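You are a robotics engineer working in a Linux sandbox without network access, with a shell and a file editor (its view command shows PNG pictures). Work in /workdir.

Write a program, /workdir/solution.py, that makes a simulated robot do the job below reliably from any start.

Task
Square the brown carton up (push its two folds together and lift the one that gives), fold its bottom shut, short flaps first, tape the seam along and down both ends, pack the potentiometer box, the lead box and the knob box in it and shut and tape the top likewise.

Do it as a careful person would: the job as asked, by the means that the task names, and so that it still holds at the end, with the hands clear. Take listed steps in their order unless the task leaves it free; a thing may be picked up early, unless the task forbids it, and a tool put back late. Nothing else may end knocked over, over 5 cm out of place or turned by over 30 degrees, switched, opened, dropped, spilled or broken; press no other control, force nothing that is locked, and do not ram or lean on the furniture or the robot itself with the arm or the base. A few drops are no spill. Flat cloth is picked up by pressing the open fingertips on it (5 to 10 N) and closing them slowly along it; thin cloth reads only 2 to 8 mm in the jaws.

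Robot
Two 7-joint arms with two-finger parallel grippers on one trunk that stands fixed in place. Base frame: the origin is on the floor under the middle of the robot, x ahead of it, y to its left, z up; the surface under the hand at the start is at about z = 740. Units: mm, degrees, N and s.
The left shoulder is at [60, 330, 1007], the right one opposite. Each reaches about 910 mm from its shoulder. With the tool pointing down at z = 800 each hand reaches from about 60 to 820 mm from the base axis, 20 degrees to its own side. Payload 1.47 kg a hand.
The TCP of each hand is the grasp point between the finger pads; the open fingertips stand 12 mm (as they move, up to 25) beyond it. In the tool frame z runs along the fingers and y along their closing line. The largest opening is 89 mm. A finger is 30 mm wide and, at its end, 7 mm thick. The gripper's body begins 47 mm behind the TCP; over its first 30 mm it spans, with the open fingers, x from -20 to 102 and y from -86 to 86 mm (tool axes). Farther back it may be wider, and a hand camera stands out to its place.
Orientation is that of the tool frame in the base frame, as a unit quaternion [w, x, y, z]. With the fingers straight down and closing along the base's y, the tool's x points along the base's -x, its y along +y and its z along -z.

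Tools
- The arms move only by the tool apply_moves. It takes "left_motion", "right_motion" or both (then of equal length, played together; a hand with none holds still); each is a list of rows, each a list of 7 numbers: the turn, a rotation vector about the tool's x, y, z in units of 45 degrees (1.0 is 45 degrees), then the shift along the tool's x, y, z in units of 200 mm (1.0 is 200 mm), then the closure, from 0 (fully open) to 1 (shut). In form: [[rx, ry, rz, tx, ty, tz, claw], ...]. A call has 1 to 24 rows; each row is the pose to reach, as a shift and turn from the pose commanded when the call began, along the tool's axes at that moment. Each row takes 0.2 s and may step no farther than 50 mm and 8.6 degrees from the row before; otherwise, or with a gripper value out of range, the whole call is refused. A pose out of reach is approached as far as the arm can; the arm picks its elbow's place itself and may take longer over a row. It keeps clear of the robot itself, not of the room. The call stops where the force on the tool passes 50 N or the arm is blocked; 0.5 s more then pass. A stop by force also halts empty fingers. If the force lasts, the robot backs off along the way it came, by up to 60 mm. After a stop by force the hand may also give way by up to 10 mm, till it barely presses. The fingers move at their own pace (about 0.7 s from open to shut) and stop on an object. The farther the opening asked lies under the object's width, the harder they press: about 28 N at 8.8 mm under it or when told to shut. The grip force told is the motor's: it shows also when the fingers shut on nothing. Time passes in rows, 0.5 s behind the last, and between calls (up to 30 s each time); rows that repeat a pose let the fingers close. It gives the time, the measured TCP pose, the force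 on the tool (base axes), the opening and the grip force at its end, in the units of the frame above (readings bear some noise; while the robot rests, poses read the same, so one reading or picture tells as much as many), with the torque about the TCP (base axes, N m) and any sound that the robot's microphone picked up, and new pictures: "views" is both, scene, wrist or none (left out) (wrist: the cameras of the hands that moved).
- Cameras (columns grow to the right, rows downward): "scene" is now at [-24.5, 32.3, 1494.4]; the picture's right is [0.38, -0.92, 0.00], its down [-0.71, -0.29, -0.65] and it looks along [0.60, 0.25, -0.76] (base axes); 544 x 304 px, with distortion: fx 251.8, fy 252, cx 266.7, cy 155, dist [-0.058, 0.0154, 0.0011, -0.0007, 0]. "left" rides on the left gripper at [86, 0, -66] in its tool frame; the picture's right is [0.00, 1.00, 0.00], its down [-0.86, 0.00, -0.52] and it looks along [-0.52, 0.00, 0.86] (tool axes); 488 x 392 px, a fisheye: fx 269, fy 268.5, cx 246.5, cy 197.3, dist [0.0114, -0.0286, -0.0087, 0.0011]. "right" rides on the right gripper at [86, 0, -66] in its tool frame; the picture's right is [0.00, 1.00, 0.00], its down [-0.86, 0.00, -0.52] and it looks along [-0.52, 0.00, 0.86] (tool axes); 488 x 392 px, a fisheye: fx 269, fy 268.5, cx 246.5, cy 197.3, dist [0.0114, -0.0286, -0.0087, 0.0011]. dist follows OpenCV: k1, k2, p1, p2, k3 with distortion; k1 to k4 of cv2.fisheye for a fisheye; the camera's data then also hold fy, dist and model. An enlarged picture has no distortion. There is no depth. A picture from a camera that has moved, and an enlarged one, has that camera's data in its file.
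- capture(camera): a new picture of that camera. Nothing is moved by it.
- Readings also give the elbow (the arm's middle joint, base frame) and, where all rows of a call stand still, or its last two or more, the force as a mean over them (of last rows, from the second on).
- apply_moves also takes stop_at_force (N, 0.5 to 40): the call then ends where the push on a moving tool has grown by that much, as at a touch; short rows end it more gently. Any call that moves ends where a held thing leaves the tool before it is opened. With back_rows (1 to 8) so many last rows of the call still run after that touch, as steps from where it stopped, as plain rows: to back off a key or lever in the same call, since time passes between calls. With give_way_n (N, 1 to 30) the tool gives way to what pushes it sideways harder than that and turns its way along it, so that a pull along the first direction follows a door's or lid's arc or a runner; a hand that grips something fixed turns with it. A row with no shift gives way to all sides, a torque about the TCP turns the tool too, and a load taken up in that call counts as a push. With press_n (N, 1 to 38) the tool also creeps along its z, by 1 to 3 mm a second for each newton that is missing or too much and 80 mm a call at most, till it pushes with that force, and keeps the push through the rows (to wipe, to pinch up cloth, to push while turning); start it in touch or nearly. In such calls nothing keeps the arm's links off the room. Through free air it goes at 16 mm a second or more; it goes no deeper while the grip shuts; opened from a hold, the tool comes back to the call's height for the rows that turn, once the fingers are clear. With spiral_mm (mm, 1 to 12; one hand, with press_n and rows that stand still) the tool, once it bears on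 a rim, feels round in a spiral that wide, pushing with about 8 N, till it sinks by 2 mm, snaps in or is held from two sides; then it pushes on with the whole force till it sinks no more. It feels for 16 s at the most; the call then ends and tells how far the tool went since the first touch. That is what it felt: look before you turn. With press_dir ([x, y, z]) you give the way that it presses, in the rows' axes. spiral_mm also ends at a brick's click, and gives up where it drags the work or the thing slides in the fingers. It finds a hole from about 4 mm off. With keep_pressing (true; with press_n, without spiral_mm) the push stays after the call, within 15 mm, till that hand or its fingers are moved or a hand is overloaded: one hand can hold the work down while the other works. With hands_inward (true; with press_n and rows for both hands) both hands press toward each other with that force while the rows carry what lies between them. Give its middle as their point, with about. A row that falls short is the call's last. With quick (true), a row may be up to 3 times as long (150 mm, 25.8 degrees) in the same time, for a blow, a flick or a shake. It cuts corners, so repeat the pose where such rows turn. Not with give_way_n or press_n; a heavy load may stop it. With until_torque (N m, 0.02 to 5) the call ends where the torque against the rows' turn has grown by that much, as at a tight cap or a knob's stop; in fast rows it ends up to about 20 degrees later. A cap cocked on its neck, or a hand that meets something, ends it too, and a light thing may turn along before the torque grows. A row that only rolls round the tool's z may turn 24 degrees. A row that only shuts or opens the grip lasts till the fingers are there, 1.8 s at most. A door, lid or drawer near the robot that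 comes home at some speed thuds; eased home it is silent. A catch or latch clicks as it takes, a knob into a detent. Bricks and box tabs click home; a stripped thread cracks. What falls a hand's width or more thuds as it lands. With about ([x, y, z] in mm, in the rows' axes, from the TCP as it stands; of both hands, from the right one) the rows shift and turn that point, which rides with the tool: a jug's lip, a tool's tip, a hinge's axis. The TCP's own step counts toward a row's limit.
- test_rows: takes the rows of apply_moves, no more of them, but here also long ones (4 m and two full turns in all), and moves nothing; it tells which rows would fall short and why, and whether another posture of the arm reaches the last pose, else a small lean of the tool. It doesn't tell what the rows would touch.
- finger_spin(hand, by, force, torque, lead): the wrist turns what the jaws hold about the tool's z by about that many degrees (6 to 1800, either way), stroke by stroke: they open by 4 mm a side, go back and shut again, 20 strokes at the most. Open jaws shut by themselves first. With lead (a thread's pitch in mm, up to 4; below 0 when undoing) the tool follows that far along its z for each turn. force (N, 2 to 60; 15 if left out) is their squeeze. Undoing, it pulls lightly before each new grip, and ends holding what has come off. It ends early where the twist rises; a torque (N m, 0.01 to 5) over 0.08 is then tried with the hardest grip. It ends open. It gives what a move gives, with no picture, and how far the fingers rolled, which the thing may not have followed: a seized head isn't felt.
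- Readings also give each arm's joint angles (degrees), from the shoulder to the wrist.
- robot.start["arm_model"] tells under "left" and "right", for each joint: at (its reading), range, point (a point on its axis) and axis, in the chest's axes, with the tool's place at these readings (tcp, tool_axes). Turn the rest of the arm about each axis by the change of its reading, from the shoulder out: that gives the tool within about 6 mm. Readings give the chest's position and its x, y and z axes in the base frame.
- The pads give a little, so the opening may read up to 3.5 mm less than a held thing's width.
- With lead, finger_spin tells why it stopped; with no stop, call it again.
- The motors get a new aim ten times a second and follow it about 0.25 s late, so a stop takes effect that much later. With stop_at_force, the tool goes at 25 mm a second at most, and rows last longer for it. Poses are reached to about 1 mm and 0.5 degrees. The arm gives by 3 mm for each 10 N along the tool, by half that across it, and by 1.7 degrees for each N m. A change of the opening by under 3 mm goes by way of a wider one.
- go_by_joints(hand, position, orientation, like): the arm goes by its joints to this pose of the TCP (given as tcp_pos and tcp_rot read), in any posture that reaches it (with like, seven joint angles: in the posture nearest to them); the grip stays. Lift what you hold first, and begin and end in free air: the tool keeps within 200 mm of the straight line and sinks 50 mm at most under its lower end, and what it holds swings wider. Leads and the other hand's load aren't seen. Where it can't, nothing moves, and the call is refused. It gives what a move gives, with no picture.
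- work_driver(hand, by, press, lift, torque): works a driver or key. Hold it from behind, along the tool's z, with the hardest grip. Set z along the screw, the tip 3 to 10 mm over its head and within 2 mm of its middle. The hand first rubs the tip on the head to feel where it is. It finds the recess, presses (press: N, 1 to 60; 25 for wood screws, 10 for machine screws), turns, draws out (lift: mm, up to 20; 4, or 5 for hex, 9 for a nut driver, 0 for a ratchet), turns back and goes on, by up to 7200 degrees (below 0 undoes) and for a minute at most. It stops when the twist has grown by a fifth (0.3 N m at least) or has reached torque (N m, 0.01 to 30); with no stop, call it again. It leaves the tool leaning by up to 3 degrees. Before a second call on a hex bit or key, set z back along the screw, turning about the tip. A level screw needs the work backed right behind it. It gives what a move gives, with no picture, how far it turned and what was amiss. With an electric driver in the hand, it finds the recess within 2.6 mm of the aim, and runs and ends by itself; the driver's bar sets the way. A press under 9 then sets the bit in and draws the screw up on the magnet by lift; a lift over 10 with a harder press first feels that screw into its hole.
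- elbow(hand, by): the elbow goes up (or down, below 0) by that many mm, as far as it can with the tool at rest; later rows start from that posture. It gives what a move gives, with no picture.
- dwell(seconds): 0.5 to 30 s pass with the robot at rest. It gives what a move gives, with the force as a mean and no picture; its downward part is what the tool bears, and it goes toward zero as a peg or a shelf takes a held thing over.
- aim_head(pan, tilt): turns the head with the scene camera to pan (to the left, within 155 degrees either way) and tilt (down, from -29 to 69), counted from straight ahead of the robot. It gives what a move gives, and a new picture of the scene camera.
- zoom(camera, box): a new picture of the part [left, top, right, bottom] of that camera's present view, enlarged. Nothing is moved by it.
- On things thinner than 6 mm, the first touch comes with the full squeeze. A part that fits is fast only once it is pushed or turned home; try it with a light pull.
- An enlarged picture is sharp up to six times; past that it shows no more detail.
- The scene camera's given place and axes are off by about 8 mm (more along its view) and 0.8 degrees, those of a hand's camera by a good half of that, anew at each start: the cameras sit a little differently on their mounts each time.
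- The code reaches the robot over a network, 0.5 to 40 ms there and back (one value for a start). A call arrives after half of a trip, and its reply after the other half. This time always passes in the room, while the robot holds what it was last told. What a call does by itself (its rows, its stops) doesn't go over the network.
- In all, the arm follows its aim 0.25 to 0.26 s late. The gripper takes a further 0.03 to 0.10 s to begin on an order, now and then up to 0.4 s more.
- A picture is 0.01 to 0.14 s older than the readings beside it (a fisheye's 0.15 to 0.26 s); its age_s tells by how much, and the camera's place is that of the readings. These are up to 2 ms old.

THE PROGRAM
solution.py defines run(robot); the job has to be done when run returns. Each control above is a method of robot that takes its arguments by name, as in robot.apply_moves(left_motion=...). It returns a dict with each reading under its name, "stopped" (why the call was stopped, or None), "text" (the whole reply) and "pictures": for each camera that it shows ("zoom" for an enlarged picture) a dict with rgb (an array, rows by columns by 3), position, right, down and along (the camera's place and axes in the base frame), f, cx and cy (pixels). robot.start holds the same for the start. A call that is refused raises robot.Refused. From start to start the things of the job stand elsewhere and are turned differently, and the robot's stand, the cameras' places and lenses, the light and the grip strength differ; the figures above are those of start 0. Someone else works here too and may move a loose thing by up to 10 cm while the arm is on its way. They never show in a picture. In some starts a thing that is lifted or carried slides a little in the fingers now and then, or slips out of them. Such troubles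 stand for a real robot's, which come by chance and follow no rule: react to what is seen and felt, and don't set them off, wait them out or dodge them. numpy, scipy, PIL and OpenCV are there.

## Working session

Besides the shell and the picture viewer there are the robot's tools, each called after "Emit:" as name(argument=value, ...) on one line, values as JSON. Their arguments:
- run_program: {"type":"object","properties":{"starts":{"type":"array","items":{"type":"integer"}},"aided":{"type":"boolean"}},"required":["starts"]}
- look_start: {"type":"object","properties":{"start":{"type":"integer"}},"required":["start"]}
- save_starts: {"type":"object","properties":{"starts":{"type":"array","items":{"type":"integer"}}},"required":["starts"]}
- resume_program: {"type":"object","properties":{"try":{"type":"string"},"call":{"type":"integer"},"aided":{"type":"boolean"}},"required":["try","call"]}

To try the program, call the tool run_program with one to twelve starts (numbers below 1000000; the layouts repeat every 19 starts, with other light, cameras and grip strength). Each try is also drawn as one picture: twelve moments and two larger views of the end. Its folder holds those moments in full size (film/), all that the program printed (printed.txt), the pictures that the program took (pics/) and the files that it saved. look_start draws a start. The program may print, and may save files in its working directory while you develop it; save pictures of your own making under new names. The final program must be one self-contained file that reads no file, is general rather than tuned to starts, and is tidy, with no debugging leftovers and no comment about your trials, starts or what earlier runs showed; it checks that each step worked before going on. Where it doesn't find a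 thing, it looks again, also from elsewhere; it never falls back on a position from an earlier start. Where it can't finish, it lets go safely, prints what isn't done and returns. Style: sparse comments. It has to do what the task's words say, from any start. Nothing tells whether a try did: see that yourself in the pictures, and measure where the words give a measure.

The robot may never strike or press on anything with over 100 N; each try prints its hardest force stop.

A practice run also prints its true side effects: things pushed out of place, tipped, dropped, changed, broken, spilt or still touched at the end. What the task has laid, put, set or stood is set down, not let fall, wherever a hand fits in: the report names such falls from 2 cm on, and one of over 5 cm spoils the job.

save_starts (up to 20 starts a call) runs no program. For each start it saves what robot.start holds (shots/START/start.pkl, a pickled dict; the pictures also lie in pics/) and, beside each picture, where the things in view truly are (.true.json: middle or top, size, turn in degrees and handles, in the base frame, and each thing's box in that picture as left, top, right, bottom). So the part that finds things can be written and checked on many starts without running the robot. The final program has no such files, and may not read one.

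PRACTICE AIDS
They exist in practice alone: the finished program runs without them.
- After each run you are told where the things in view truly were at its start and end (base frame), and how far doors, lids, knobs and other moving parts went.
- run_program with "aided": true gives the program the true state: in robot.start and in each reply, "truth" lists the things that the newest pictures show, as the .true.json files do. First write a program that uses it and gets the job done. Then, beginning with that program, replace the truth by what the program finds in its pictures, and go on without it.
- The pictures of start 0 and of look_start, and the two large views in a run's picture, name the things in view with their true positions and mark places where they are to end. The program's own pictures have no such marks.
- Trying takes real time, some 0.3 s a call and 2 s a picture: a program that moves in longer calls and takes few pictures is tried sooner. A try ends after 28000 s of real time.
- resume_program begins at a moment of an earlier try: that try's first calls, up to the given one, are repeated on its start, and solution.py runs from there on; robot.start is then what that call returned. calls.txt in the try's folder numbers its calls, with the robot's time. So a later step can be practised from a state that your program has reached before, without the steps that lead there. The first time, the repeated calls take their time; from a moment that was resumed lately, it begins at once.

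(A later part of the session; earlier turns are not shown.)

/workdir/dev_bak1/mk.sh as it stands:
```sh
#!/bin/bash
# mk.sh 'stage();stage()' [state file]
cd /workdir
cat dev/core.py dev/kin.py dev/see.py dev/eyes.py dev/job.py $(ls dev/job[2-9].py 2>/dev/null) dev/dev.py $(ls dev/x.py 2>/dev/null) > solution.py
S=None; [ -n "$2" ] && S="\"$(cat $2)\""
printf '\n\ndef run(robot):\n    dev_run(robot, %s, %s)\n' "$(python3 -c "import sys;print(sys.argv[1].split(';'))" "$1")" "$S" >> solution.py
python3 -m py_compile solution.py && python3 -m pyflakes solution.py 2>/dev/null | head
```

```bash
cd /workdir; wc -l dev/*.py; cat dev/mk.sh
```

```text
   240 dev/core.py
    83 dev/dbg.py
   126 dev/dev.py
   124 dev/dry.py
    34 dev/e1.py
    17 dev/e2.py
    36 dev/e_flaps.py
     6 dev/ed.py
    50 dev/exp_square.py
   151 dev/eyes.py
   400 dev/job.py
   271 dev/job2.py
   111 dev/job3.py
    75 dev/kin.py
    16 dev/mont.py
    50 dev/off.py
    32 dev/plan.py
    83 dev/run.py
   186 dev/see.py
    15 dev/x.py
  2106 total
#!/bin/bash
# mk.sh 'stage();stage()' [state file]   ('all' = whole job)
cd /workdir
ST="$1"; [ "$ST" = all ] && ST='attempt(job.survey);attempt(job.square);stand_up();shut(168);seal();turn_over();fill();shut(112);seal()'
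cat dev/core.py dev/kin.py dev/see.py dev/eyes.py dev/job.py dev/job2.py dev/job3.py dev/run.py dev/dev.py $(ls dev/x.py 2>/dev/null) > solution.py
S=None; [ -n "$2" ] && S="\"$(cat $2)\""
printf '\n\ndef run(robot):\n    dev_run(robot, %s, %s)\n' "$(python3 -c "import sys;print(sys.argv[1].split(';'))" "$ST")" "$S" >> solution.py
python3 -m py_compile solution.py && python3 -m pyflakes solution.py 2>/dev/null | grep -v "redefinition of unused 'run'" | head
```

```bash
cd /workdir; cat dev/core.py dev/kin.py
```

```text
import itertools
import math
import re

import cv2
import numpy as np
from scipy.spatial.transform import Rotation as Rot

HANDS = ("left", "right")
X, Y, Z = np.eye(3)
SIDE = {"left": 1, "right": -1}
TABLE, HIGH, WALL = 740.0, 1080.0, 455.0


class Failed(Exception):
    pass


class Slipped(Failed):
    pass


class Refusal(Failed):
    pass


def unit(v):
    v = np.asarray(v, float)
    return v / np.linalg.norm(v)


def turn(axis, deg):
    return Rot.from_rotvec(unit(axis) * math.radians(deg)).as_matrix()


def tool(z, x):
    """Tool axes with the fingers along z and the camera's side towards x."""
    z = unit(z)
    x = unit(np.asarray(x, float) - z * np.dot(x, z))
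    return np.column_stack([x, np.cross(z, x), z])


def from_quat(q):
    return Rot.from_quat([q[1], q[2], q[3], q[0]]).as_matrix()


def to_quat(R):
    q = Rot.from_matrix(R).as_quat()
    return [float(q[3]), float(q[0]), float(q[1]), float(q[2])]


def rotvec(R):
    return Rot.from_matrix(R).as_rotvec(degrees=True)


def wrapped(angle, period=360):
    return (angle + period / 2) % period - period / 2


def ramp(value, off, on):
    return np.clip((value - off) / (on - off), 0, 1)


class Arms:
    def __init__(self, robot):
        self.robot = robot
        self.now = dict(robot.start)
        self.chain = {h: Chain(robot.start, h) for h in HANDS}
        self.cmd = {h: self.pose(h) for h in HANDS}
        self.claw = {h: closure(self.width(h)) for h in HANDS}
        self.trail, self.heard = [], ""

    def pose(self, h):
        return np.array(self.now[h + "_tcp_pos"], float), from_quat(self.now[h + "_tcp_rot"])

    def pos(self, h):
        return self.pose(h)[0]

    def width(self, h):
        return self.now[h + "_width"]

    def force(self, h):
        return np.array(self.now[h + "_wrist_force"], float)

    def joints(self, h):
        return np.array(self.now[h + "_joint angles"], float)

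    def call(self, name, **kw):
        try:
            reply = getattr(self.robot, name)(**kw)
        except self.robot.Refused as why:
            raise Refusal(f"{name} was refused: {why}") from None
        self.now.update(reply)
        self.heard += " ".join(re.findall(r"heard: .*", reply["text"]))
        return reply

    def sync(self, *hands):
        """Later moves count from where the hands truly are, which takes out the arms' own errors."""
        for h in hands or HANDS:
            self.cmd[h] = self.pose(h)

    def jump(self, h, p, R, joints, splits=2):
        try:
            why = self.call("go_by_joints", hand=h, position=p.tolist(), orientation=to_quat(R), like=[float(v) for v in joints])["stopped"]
        except Refusal:
            if not splits:
                raise
            middle = (self.joints(h) + joints) / 2
            self.jump(h, *self.chain[h].forward(middle)[:2], middle, splits - 1)
            return self.jump(h, p, R, joints, splits - 1)
        self.sync(h)
        self.forget(h)
        if why:
            raise stop(why)

    def jump_upright(self, h, p, R, first):
        self.jump(h, p, R, self.chain[h].posture(p, R, first)[0])

    def plan(self, h, path, wrist=80):
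        """The cost of a path, and the posture at its start that suits it best."""
        return self.chain[h].plan(self.steps({h: path}, 30, 8, {h: (*path[0][:2], 0.0)})[h], wrist)

    def prepare(self, h, path, wrist=80):
        """Goes by joints to a path's start, with the elbow set for the rest of it."""
        cost, joints = self.plan(h, path, wrist)
        if cost > 600:
            raise Failed(f"the {h} hand can't reach its work")
        self.jump(h, *path[0][:2], joints)

    def steps(self, paths, mm, deg, last=None):
        """Cuts waypoints (position, axes, closure; None keeps) into rows that both hands share."""
        last = last or {h: (*self.cmd[h], self.claw[h]) for h in paths}
        out = {h: [] for h in paths}
        for i in range(max(len(p) for p in paths.values())):
            goal, n = {}, 1
            for h, path in paths.items():
                w = tuple(path[i]) + (None,) * 3 if i < len(path) else (None,) * 3
                goal[h] = tuple(last[h][k] if w[k] is None else w[k] for k in range(3))
                far = np.linalg.norm(goal[h][0] - last[h][0]) / mm
                wide = np.linalg.norm(rotvec(last[h][1].T @ goal[h][1])) / deg
                n = max(n, math.ceil(max(far, wide) - 1e-6))
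            for h in paths:
                (p0, R0, _), (p1, R1, c) = last[h], goal[h]
                v = rotvec(R0.T @ R1)
                for k in range(1, n + 1):
                    R = R0 @ Rot.from_rotvec(v * k / n, degrees=True).as_matrix()
                    out[h].append((p0 + (p1 - p0) * k / n, R, c))
                last[h] = goal[h]
        return out

    def rows(self, h, poses):
        p0, R0 = self.cmd[h]
        return [[*map(float, rotvec(R0.T @ R) / 45), *map(float, R0.T @ (p - p0) / 200), float(np.clip(c, 0, 1))]
                for p, R, c in poses]

    def play(self, mm=45.0, deg=8.0, frame=None, holding=False, **kw):
        """Plays waypoints, given in frame (origin, axes), and tells why they were stopped, if they were."""
        paths = {h: kw.pop(h) for h in HANDS if h in kw}
        if frame is not None:
            paths = {h: [framed(frame, w) for w in path] for h, path in paths.items()}
        poses = self.steps(paths, mm, deg)
        total, i, freed = len(next(iter(poses.values()))), 0, 0
        while i < total:
            size = math.ceil((total - i) / math.ceil((total - i) / 22))
            reply = self.call("apply_moves", **{h + "_motion": self.rows(h, poses[h][i:i + size]) for h in poses}, **kw)
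            why, short = reply["stopped"], re.search(r".*out of reach.*", reply["text"])
            row = re.search(r"row (\d+)", why or "")
            done = int(row.group(1)) - 1 if row else 0 if why else size
            self.trail += [{h: (*self.cmd[h], self.claw[h]) for h in poses}] + [{h: poses[h][k] for h in poses} for k in range(i, i + done - 1)]
            for h in poses:
                p, R, self.claw[h] = poses[h][i + size - 1]
                self.cmd[h] = self.pose(h) if why or short or "press_n" in kw else (p, R)
            if short:
                raise Failed(short.group(0))
            # a finger that comes free of what it pushed is reported like a lost load
            if why and "held thing" in why and not holding and freed < 8:
                i, freed = i + (done if row else size - 1), freed + 1
                rest = self.steps({h: poses[h][i:] for h in poses}, max(mm, 20), deg)
                poses, total, i = rest, len(next(iter(rest.values()))), 0
            elif why:
                return why
            else:
                i += size
        return None

    def move(self, **kw):
        why = self.play(**kw)
        if why:
            raise stop(why)

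    def hover(self, **kw):
        self.move(**kw)
        self.sync(*[h for h in HANDS if h in kw])

    def shift(self, by, *hands, **kw):
        self.move(**{h: [(self.cmd[h][0] + by,)] for h in hands}, **kw)

    def back_out(self, *hands):
        """Takes the hands back the way they came since they were last in the clear."""
        rows = [{h: row[h] for h in hands if h in row} for row in self.trail[::-1]]
        try:
            for moving, group in itertools.groupby(filter(None, rows), tuple):
                group = list(group)
                self.move(**{h: [row[h] for row in group] for h in moving})
        finally:
            self.forget(*hands)

    def forget(self, *hands):
        self.trail = [{h: w for h, w in row.items() if h not in hands} for row in self.trail if set(row) - set(hands)]


def stop(why):
    return (Slipped if "held thing" in why else Failed)(f"a move was stopped: {why}")


def framed(frame, waypoint):
    p, R, claw = (*waypoint, None, None)[:3]
    return frame[0] + frame[1] @ p, None if R is None else frame[1] @ R, claw


def overhead(waypoint):
    p, R = waypoint[:2]
    return np.array([np.clip(p[0], 380, 580), min(p[1], 330), max(p[2], HIGH)]), tool(-Z, R[:, 0])


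def from_above(path):
    return [(overhead(path[0])[0], path[0][1]), *path, overhead(path[-1])]


def frame_at(pose, height=0.0):
    return np.array([pose[0], pose[1], TABLE + height]), turn(Z, pose[2])


def tip(width):
    """How far the fingertips stand beyond the TCP at this opening."""
    return math.sqrt(3600 - (width / 2 - 6) ** 2) - 34.3


def closure(width):
    return 1 - width / 89


class Chain:
    """One arm's kinematics in the base frame."""

    def __init__(self, start, h):
        m = start["arm_model"][h]
        o, C = np.array(start["chest position"], float), np.array(start["chest axes"], float).T
        self.side = SIDE[h]
        self.at = np.array(m["at"], float)
        self.lo, self.hi = np.array(m["range"], float).T
        self.point = np.array(m["point"]) @ C.T + o
        self.axis = np.array([unit(C @ a) for a in np.array(m["axis"], float)])
        self.tcp = C @ np.array(m["tcp"]) + o
        self.axes = Rot.from_matrix(C @ np.array(m["tool_axes"]).T).as_matrix()

    def forward(self, q):
        R, t = np.eye(3), np.zeros(3)
        points, axes = [], []
        turns = Rot.from_rotvec(self.axis * np.radians(q - self.at)[:, None]).as_matrix()
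        for p, a, Q in zip(self.point, self.axis, turns):
            points.append(R @ p + t)
            axes.append(R @ a)
            t = R @ (p - Q @ p) + t
            R = R @ Q
        return R @ self.tcp + t, R @ self.axes, np.array(points), np.array(axes)

    def inverse(self, p, R, q, rounds=40, free=np.ones(7)):
        """The least change of the free joints that reaches the pose, and by how much it misses."""
        q = np.array(q, float)
        for left in range(rounds, -1, -1):
            p1, R1, points, axes = self.forward(q)
            e = np.r_[(p - p1) / 300, np.radians(rotvec(R @ R1.T))]
            if np.linalg.norm(e) < 2e-3 or not left:
                break
            J = np.r_[np.cross(axes, p1 - points).T / 300, axes.T] * free
            dq = np.degrees(J.T @ np.linalg.solve(J @ J.T + 3e-4 * np.eye(6), e))
            q = np.clip(q + dq * min(1, 15 / (np.abs(dq).max() + 1e-9)), self.lo + 1, self.hi - 1)
        return q, 300 * np.linalg.norm(e)

    def posture(self, p, R, first, wrist=80, second=None):
        """The posture for a pose with the first joint (or else the second) at that angle and the wrist bent that way, and its miss."""
        out = p - self.point[0]
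        bearing = math.degrees(math.atan2(-self.side * out[1], out[0]))
        roll = wrapped(math.degrees(math.atan2(self.side * R[1, 0], R[0, 0])) + bearing)
        seed = [first, second or 20, bearing - first, 140 - wrist / 3, 0, wrist, roll]
        return self.inverse(p, R, seed, free=np.arange(7) != (1 if second else 0))

    def strain(self, q, wall):
        """How near a posture is to the joints' ends, to a straight wrist, to the mast and to the wall on the left."""
        _, _, points, axes = self.forward(q)
        elbow, wrist = points[3], points[4]
        leftmost = max(elbow[1] + 100 * abs(axes[3, 1]) + 55, wrist[1] + 80)
        mast = min(np.hypot(*(elbow + (wrist - elbow) * t)[:2]) for t in (0, 0.3, 0.6, 1))
        return (4 * max(leftmost - wall, 0) + 2 * max(150 - mast, 0) + 6 * max(q[3] - 162, 0) + 0.25 * max(1230 - elbow[2], 0) + 0.3 * max(230 - self.side * elbow[1], 0)
                + 4 * max(12 - np.minimum(q - self.lo, self.hi - q).min(), 0) + max(25 - abs(q[5]), 0) + 6 * max(16 - q[1], 0) * (self.side > 0))

    def plan(self, poses, wrist=80):
        """The cost and the posture for the first pose from which the arm follows the others best."""
        wall = max(WALL, max(p[1] for p, *_ in poses) + 75)
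        best = np.inf, None
        for first, second in [(a, None) for a in range(20 if self.side > 0 else -40, 161, 10)] + [(120, a) for a in range(15, 66, 5)]:
            start, miss = self.posture(*poses[0][:2], first, wrist, second)
            if miss > 2 or self.side > 0 and start[1] < 3:
                continue
            q, worst, travel = start, 0.0, 0.0
            for p, R, _ in poses:
                new, miss = self.inverse(p, R, q, 4)
                worst = max(worst, self.strain(new, wall) + 20 * miss + 2 * max(np.abs(new - q).max() - 20, 0))
                travel, q = travel + 0.03 * np.linalg.norm(new - q), new
                if worst + travel > best[0]:
                    break
            else:
                best = worst + travel, start
        return best
```

```bash
cd /workdir; cat dev/job.py
```

```text
def side_grip(point, n, d, width=60, lean=26):
    """Pose that lays the edges of both fingertips on a wall with outward normal n, coming along d."""
    R = tool(math.cos(math.radians(lean)) * d - math.sin(math.radians(lean)) * n, n)
    return point - R @ [-15, 0, tip(width)], R, closure(width)


def leaning(side, out, along=np.zeros(3)):
    """Fingers down with the camera towards side, the hand leaning that way by out degrees."""
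    return tool(-Z - math.tan(math.radians(out)) * side - along, side)


def on_flap(hinge, n, angle, r, R, off=0.0):
    """Pose of a shut hand whose tip bears, from the side n, on a flap that is folded away by angle."""
    a = math.radians(angle)
    e, m = math.cos(a) * Z - math.sin(a) * n, math.sin(a) * Z + math.cos(a) * n
    return hinge + r * e + (off + 1.75 + np.abs(m @ R) @ [15, 7, 0]) * m - tip(0) * R[:, 2], R, 1.0


def long_flap(angle, splay=None, up=0.0):
    """Both hands on the long flaps; with splay, clear of flaps that stand out by that angle."""
    off = 0.0 if splay is None else 76 * math.sin(math.radians(splay)) + 18
    up += 0.0 if splay is None else 76 * math.cos(math.radians(splay)) - 86
    return {h: on_flap(77 * s * Y + (51 + up) * Z, s * Y, angle, np.interp(angle, [0, 60, 90], [68, 52, 46]), leaning(s * Y, 27), off)
            for h, s in SIDE.items()}


def on_tips(point, R, width):
    """Pose with the middle between the fingertips over point and their lowest edge at its height."""
    return point + (np.abs(R[2]) @ [15, width / 2 + 7, 0]) * Z - tip(width) * R[:, 2], R, closure(width)


def box_grip(height):
    return np.array([-10, 0, height + 2.0]), leaning(X, -10)


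def rolling_at(roller, phi):
    """The gun's frame with its roller there and its handle raised by phi from pointing at the robot."""
    axes = turn(Y, phi) @ np.column_stack([X, Z, -Y])
    return roller - axes @ ROLLER, axes


def give(phi):
    """How far the held gun's roller yields to a force, in mm a newton."""
    axes = rolling_at(ROLLER, phi)[1]
    return axes @ np.diag([0.4, 2.2, 0]) @ axes.T


def hanging(frame, b, angle, length=274.0):
    """Where the end of the gun's handle is when the gun, on its roller, leans from upright by angle."""
    s, c = math.sin(math.radians(angle)), math.cos(math.radians(angle))
    return frame[0] + frame[1] @ [length - 120 + 25 * c - length * s, b, length * c + 32 * s]


def moved(waypoint, by):
    return (waypoint[0] + by, *waypoint[1:])


def beside(pose, y):
    return np.r_[framed(frame_at(pose), (y * Y,))[0][:2], pose[2]]


def both(*poses):
    return {h: [pose[h] for pose in poses] for h in HANDS}


def alike(a, b, within):
    return np.abs(np.subtract(a, b)[:3] * [1, 1, 2]).max() < within


OUTWARD = {h: tool(-Z, s * Y) for h, s in SIDE.items()}
READY = {h: np.array([450, 270 * s, 1220.0]) for h, s in SIDE.items()}
ON_FLAPS, ON_END, ON_BOTTOM = 126.0, 113.7, 53.0
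TAIL = 6
HAND = np.vstack([block((77, 108), (-13, 13), (-66,)), block((-15, 15), (-84, 84), (-60,)), block((-54,), (-15, 15), (-100,))])
ROLLER, BLADE = np.array([141.8, -51.5, 29]), np.array([129.3, -24.8, 29])
# the gun's frame in the hand's: held aslant, its handle's end bears on the gripper and can't sink
GRIP = leaning(X, -48).T @ [55, 17, -29] + 6 * Z, leaning(X, -48).T
ON_SHOW = rolling_at(np.array([500, -230, 900]), 80)
GUN_WAY = [(np.array([470, -330, 850.0]), tool(X - 0.7 * Z, X)), (np.array([470, -330, 1010.0]), tool(-Z, X)),
           (np.array([500, -300, 1030.0]), tool(-Z, -Y))]


class Job:
    def __init__(self, robot):
        self.arms = Arms(robot)
        self.eyes = Eyes(self.arms)
        self.carton = self.shape = self.place = self.gun = self.held = self.shown = self.box = None
        self.proud = self.astray = self.laid = False
        self.opening, self.skew, self.middle, self.flaps = 3.0, 0.0, ON_FLAPS, np.zeros(4)

    def attempt(self, step, *args, tries=3):
        for n in range(tries):
            try:
                if n:
                    self.withdraw()
                return step(*args)
            except Failed as error:
                trouble = error
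                print(f"Trouble: {trouble}")
                where(self)
        self.withdraw()
        raise trouble

    def withdraw(self):
        """Takes both hands clear of the work, and sets down what they hold."""
        A = self.arms
        if self.held is not None and A.width("right") < 15:
            self.release_gun()
        try:
            A.back_out(*HANDS)
        except Failed:
            A.shift(40 * Z, *HANDS, mm=5, stop_at_force=15)
        if self.box is not None and 30 < A.width("left") < 56:
            self.put_box()
        if self.held is not None and A.width("right") < 30:
            self.stand_back("left")
            self.put_gun()
        self.box = self.held = self.shown = None
        self.stand_back()

    def stand_back(self, *hands):
        A = self.arms
        hands = [h for h in hands or HANDS if np.linalg.norm(A.pos(h) - READY[h]) > 20]
        if hands:
            A.forget(*hands)
            A.move(**{h: [(A.cmd[h][0] + np.clip(HIGH - A.cmd[h][0][2], 0, 40) * Z,), (*overhead(A.cmd[h]), 0.0)] for h in hands})
        for h in hands[::-1]:
            A.jump_upright(h, READY[h], OUTWARD[h], 135 if h == "left" else 15)

    def see(self, what, hue, model, guess, spread=(), **kw):
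        values = self.eyes.find(hue, model, guess, spread, **kw)
        if values is None:
            raise Failed(f"the {what} can't be seen as expected")
        note(self, what, values)
        return values

    def see_carton(self, model, angles=(), spread=(), **kw):
        """Measures the carton's place and the model's angles, and gives these."""
        values = self.see("carton", "brown", model, np.r_[self.carton, angles], spread, **kw)
        self.carton, self.shape = values[:3], model(*values[3:])
        return values[3:]

    def see_standing(self, spread=5):
        """Measures the standing carton and its near, far, left and right upper flaps' angles."""
        self.carton[2] = wrapped(self.carton[2], 180)
        values = self.see_carton(standing_model(self.middle), np.r_[self.skew, self.flaps], np.r_[3, np.ones(4) * spread])
        self.skew, self.flaps = values[0], values[1:]

    def unmoved(self, hue, model, pose, cameras):
        for camera in cameras:
            values, share = self.eyes.measure(hue, model, pose, camera=camera)
            note(self, "unmoved? %s %.2f" % (camera, share), values - pose)
            if share > 0.25 and alike(values, pose, 6 if camera == "scene" else 10):
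                return True
        return False

    def approach(self, paths, height=0.0):
        """Takes the hands to the second waypoints of paths by the carton, anew if it is moved meanwhile; gives its frame."""
        A, steady = self.arms, False
        for _ in range(4):
            before, F = self.carton, frame_at(self.carton, height)
            for h, path in paths.items():
                A.prepare(h, from_above([framed(F, w) for w in path]))
            A.hover(frame=F, **{h: path[:2] for h, path in paths.items()})
            if steady or self.unmoved("brown", lambda: self.shape, before, ("scene", *paths)):
                return F
            A.move(frame=F, **{h: path[:1] for h, path in paths.items()})
            self.stand_back(*paths)
            self.see_carton(lambda: self.shape)
            steady = alike(before, self.carton, 5)
        raise Failed("the carton doesn't stay in its place")

    def survey(self):
        A, E = self.arms, self.eyes
        A.jump_upright("right", READY["right"], OUTWARD["right"], 15)
        # the left elbow swings over with the hand well inward, clear of the wall
        for first in (-45, 135):
            A.jump_upright("left", np.array([420, 90, 1150.0]), OUTWARD["left"], first)
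        self.stand_back()
        A.call("aim_head", pan=0, tilt=52)
        for camera in ("scene", *HANDS):
            E.look(camera)
        for shift in (0, 50, -40):
            spots = {"left": ([440, 130, 890], [400, 75, 1000]), "right": ([420, -250, 880], [380, -75, 1000])}
            shown = {h: [(p + shift * X, tool([0.3, -s, -0.9], [0.7, s, 0]), 0.0) for p in spots[h]] for h, s in SIDE.items()}
            for h in HANDS:
                A.prepare(h, from_above(shown[h]))
            views = []
            for k in range(2):
                A.move(**{h: [shown[h][k]] * 3 for h in HANDS})
                views += [(E.close_up(E.tips(h), 40), E.tips(h)) for h in HANDS]
            A.move(**{h: [(np.array([500, 190 * s, 980.0]), OUTWARD[h])] * 3 for h, s in SIDE.items()})
            for h in HANDS:
                E.calibrate(h, [(E.look(h), E.tips(h))])
            self.stand_back()
            if E.calibrate("scene", views):
                break
        else:
            raise Failed("the head's camera doesn't show the fingers")
        note(self, "cameras", np.r_[E.error["scene"], E.error["left"], E.error["right"]])
        self.carton = (480, 0, 0)
        self.see_carton(flat_model, turns=range(-80, 91, 5), known=False)
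        self.carton = beside(self.carton, 76)
        self.gun = self.see("tape gun", "gun", gun_model, (520, -350, 0), turns=range(-180, 180, 10), known=False)
        self.place = Room(E.look()).work_place()
        note(self, "place", self.place)

    def make_room(self):
        """Slides the flat carton under the fingertips till there is room beside its folds."""
        A = self.arms
        for _ in range(2):
            goal = Room(self.eyes.look()).squaring_pose(self.carton, self.place)
            if np.allclose(goal, self.carton):
                return
            note(self, "slide to", goal)

            def over(height):
                return {h: on_tips([0, 125 * s, 11 + height], OUTWARD[h], 60) for h, s in SIDE.items()}
            F = self.approach(both(over(125), over(45)))
            A.move(frame=F, **both(over(5)), mm=12)
            depth = -1.5
            while depth < 9 and min(A.force(h)[2] for h in HANDS) < 5:
                depth += 1.5
                A.move(frame=F, **both(*[over(-depth)] * 3))
            state(self, "pressed")
            way = [frame_at(self.carton + (goal - self.carton) * t) for t in np.linspace(0, 1, 6)]
            A.move(**{h: [framed(step, w) for step in way] for h, w in over(-depth).items()}, mm=10, deg=2.5)
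            state(self, "slid")
            A.shift(40 * Z, *HANDS)
            self.stand_back()
            self.carton = goal
            self.see_carton(flat_model)

    def pop_open(self):
        """Pushes the folds together and lifts the right one, which gives."""
        A = self.arms
        corner, claw = np.array([-15, 0, tip(70)]), closure(70)

        def left(y, z, lean=4):
            R = turn(X, -lean) @ OUTWARD["left"]
            return np.array([0, y, z]) - R @ corner, R, claw

        def right(point):
            R = turn(X, -6) @ OUTWARD["right"]
            return point - R @ corner, R, claw
        F = self.approach({"left": [left(193, 160), left(193, 75), left(189, 9, 14), left(197, 100, 14)], "right": [right([0, -193, z]) for z in (160, 75, 0)]})
        A.hover(frame=F, left=[left(193, 15)], right=[right([0, -193, 13.5])], mm=15, stop_at_force=12)
        A.move(frame=F, left=[left(193, 3), left(189, 3)], right=[right([0, -193, 1.5]), right([0, -173, 1.5])], mm=4)
        state(self, "pushed")
        A.move(frame=F, right=[right([0, y, z]) for y, z in ((-173, 21.5), (-149, 21.5), (-169, 31.5))], mm=4)
        state(self, "popped")
        hinge = np.array([0, -32, -6])
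        angles = np.linspace(20, 75, 12)
        A.move(frame=F, right=[right(hinge + 144 * rise(a)) for a in angles],
               left=[left(189, np.interp(a, [20, 75], [3, 9]), np.interp(a, [20, 75], [4, 14])) for a in angles])
        state(self, "75")
        A.move(frame=F, right=[right(hinge + 150 * rise(a)) for a in (65, 55, 45, 40)] + [right(hinge + 150 * rise(40) + [0, -30, 40])])
        A.move(frame=F, left=[left(197, 12, 14), left(197, 100, 14)])
        self.carton, self.opening = beside(self.carton, 77), 25.0

    def overfold(self, start, seconds):
        """Hooks the upper right fold and holds the walls well past square, since they spring back."""
        A = self.arms
        H, slide = turn(X, 15) @ tool(-Z, X), 80 if start < 45 else 0

        def slid(a):
            return -slide * ramp(a, 42, 86) * Y

        def hook(a, down, y=0.0):
            return np.array([0, y - 109, 3 - down]) + 150 * rise(a) + slid(a) - H @ [0, 30, tip(60)], H, closure(60)

        def stop(a, off=0.0, up=0.0):
            R = turn(X, -np.interp(a, [50, 88], [14, 25])) @ OUTWARD["left"]
            return np.array([0, 112 + off, np.interp(a, [50, 88], [9, 26]) + up]) + slid(a) - R @ [-15, 0, tip(70)], R, closure(70)
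        if start < 70:
            F = self.approach({"left": [stop(20, 8, 140), stop(20, 8, 40), stop(20), stop(88), stop(88, 120, 220)],
                               "right": [hook(start, -140, -16), hook(start, -45, -16), hook(88, 8), hook(134, 19)]})
            A.move(frame=F, left=[stop(20, 8), stop(20, 2)], right=[hook(start, 9, -14)], mm=10)
            angles = np.linspace(start, 88, 16)
            A.move(frame=F, left=[stop(a) for a in angles], right=[hook(a, 8, np.interp(a, [30, 60], [9, 3])) for a in angles])
            state(self, "88")
            A.move(frame=F, right=[hook(88, 17)], mm=3)
            A.move(frame=F, left=[stop(88, 25, 40), stop(88, 120, 220)])
            self.stand_back("left")
        else:
            F = self.approach({"right": [hook(start, -120, -12), hook(start, -30, -12), hook(134, 19)]})
            A.move(frame=F, right=[hook(start, 6, -10), hook(start, 8), hook(88, 17)], mm=5)
        state(self, "press")
        A.play(frame=F, right=[hook(a, 19) for a in np.linspace(90, 134, 12)], stop_at_force=25)
        A.call("dwell", seconds=seconds)
        state(self, "peak")
        A.move(frame=F, right=[hook(a, 12) for a in np.linspace(130, 91, 8)] + [hook(91, 12), hook(91, -40)], mm=12)
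        self.carton, self.opening = beside(self.carton, -slide), 90.0

    def see_tube(self):
        """Measures the lying carton and how far it is opened."""
        for angle in (self.opening, 25, 88, 55, 3):
            values = self.eyes.find("brown", tube_model, np.r_[self.carton, angle], [25])
            if values is not None:
                note(self, "carton", values)
                self.carton, self.opening, self.shape = values[:3], values[3], tube_model(values[3])
                return
        raise Failed("the lying carton can't be seen as expected")

    def square(self):
        for _ in range(7):
            self.see_tube()
            if abs(self.opening - 90.5) < 4:
                return
            if self.opening < 12:
                self.carton = beside(self.carton, -76)
                self.see_carton(flat_model)
                self.make_room()
                self.pop_open()
            else:
                self.overfold(self.opening, 20 if self.opening < 80 else 10)
            self.stand_back()
        raise Failed("the carton doesn't stay square")

    def carry(self, height, n, half, d, path):
        """Squeezes the carton at that height between the walls that face n (in its frame), and takes it
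        through the (grip's middle, turn) waypoints that path gives for its frame onto the table."""
        A = self.arms

        def grips(gap, at=np.zeros(3), Q=np.eye(3)):
            return {h: side_grip(at + Q @ n * s * (half + gap), Q @ n * s, Q @ d) for h, s in SIDE.items()}

        def squeeze():
            return (A.force("left") - A.force("right")) @ F[1] @ n / 2

        def away(at, Q):
            return grips(40, at + 45 * Z - 45 * Q @ d, Q)
        F = frame_at(self.carton, height)
        ahead = [(F[1].T @ (at - F[0]), F[1].T @ Q) for at, Q in path(*F)]
        F = self.approach(both(grips(45, 100 * Z), grips(24), *[grips(0, *w) for w in ahead], away(*ahead[-1])), height)
        gap = 0.0
        A.move(frame=F, **both(*[grips(gap)] * 3), mm=5)
        while squeeze() < 8.5:
            gap -= np.clip((10.5 - squeeze()) / 2.2, 1, 4)
            if gap < -14:
                raise Failed("the carton isn't between the hands")
            A.move(frame=F, **both(*[grips(gap)] * 3))
        state(self, "squeezed %.1f" % gap)
        *way, (at, Q) = path(*F)
        A.move(**both(*[grips(gap, *w) for w in way], grips(gap, at + 10 * Z, Q)), mm=20)
        state(self, "carried")
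        A.play(**both(grips(gap, at - 7 * Z, Q)), mm=1.5, stop_at_force=3)
        state(self, "set %.1f" % (A.pos("left")[2] - grips(gap, at, Q)["left"][0][2]))
        A.move(**both(grips(4, at, Q), grips(22, at, Q)), mm=6)
        A.forget(*HANDS)
        A.move(**both(away(at, Q)))
        self.stand_back()

    def tip_over(self, half, heights, x):
        """Turns the carton a quarter turn, its near side up; heights are its middle's before, between and after."""
        self.see_carton(lambda: self.shape)
        end = np.array([x, 20, TABLE + heights[2]])

        def path(start, axes):
            yaw, way = rotvec(axes)[2], [(start + 20 * Z, axes)]
            for t in np.linspace(0, 1, 13)[1:]:
                at = start + (end - start) * t
                at[2] = max(at[2] + 20, TABLE + np.interp(t, [0, 0.25, 0.8, 1], np.repeat(heights, [1, 2, 1])))
                way.append((at, turn(Z, yaw * (1 - t)) @ turn(Y, 90 * t)))
            return way + [(end, way[-1][1])]
        self.carry(heights[0], Y, half, turn(Y, -35) @ -Z, path)
        self.carton = np.r_[end[:2], 0]

    def straighten(self, slack=12):
        """Turns the standing carton till its seam points at the robot, and sets it on the work place."""
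        for _ in range(5):
            self.see_standing((3, 3, 12, 12))
            yaw = self.carton[2]
            if abs(yaw) < slack / 3 and np.abs(self.carton[:2] - self.place).max() < slack:
                return
            n, half, by, place = Y, 78.7, -yaw, self.place
            if abs(yaw) > 52:
                n, half, by, place = np.sign(yaw) * X, 113.7, np.sign(yaw) * 43 - yaw, (490, 15)
            end = np.r_[place, TABLE + self.middle + 10]

            def path(start, axes):
                way = [(start + (end - start) * t + 12 * Z, turn(Z, by * t) @ axes) for t in np.linspace(0, 1, 7)]
                return way + [(end, way[-1][1])]
            self.carry(self.middle + 10, n, half, -Z, path)
            self.carton = np.r_[place, yaw + by]
        raise Failed("the carton doesn't stand straight")

    def stand_up(self):
        self.attempt(self.tip_over, 113.7, (78.7, 163, ON_FLAPS), 475)
        self.carton[2] = 90
        self.attempt(self.straighten)

    def turn_over(self):
        self.attempt(self.tip_over, 78.7, (ON_FLAPS, 182, ON_END), 490)
        self.shape = lying_model()
        self.attempt(self.tip_over, 78.7, (ON_END, 138, ON_BOTTOM + 8), 495)
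        self.middle, self.flaps = ON_BOTTOM, np.zeros(4)
        self.attempt(self.straighten)
```

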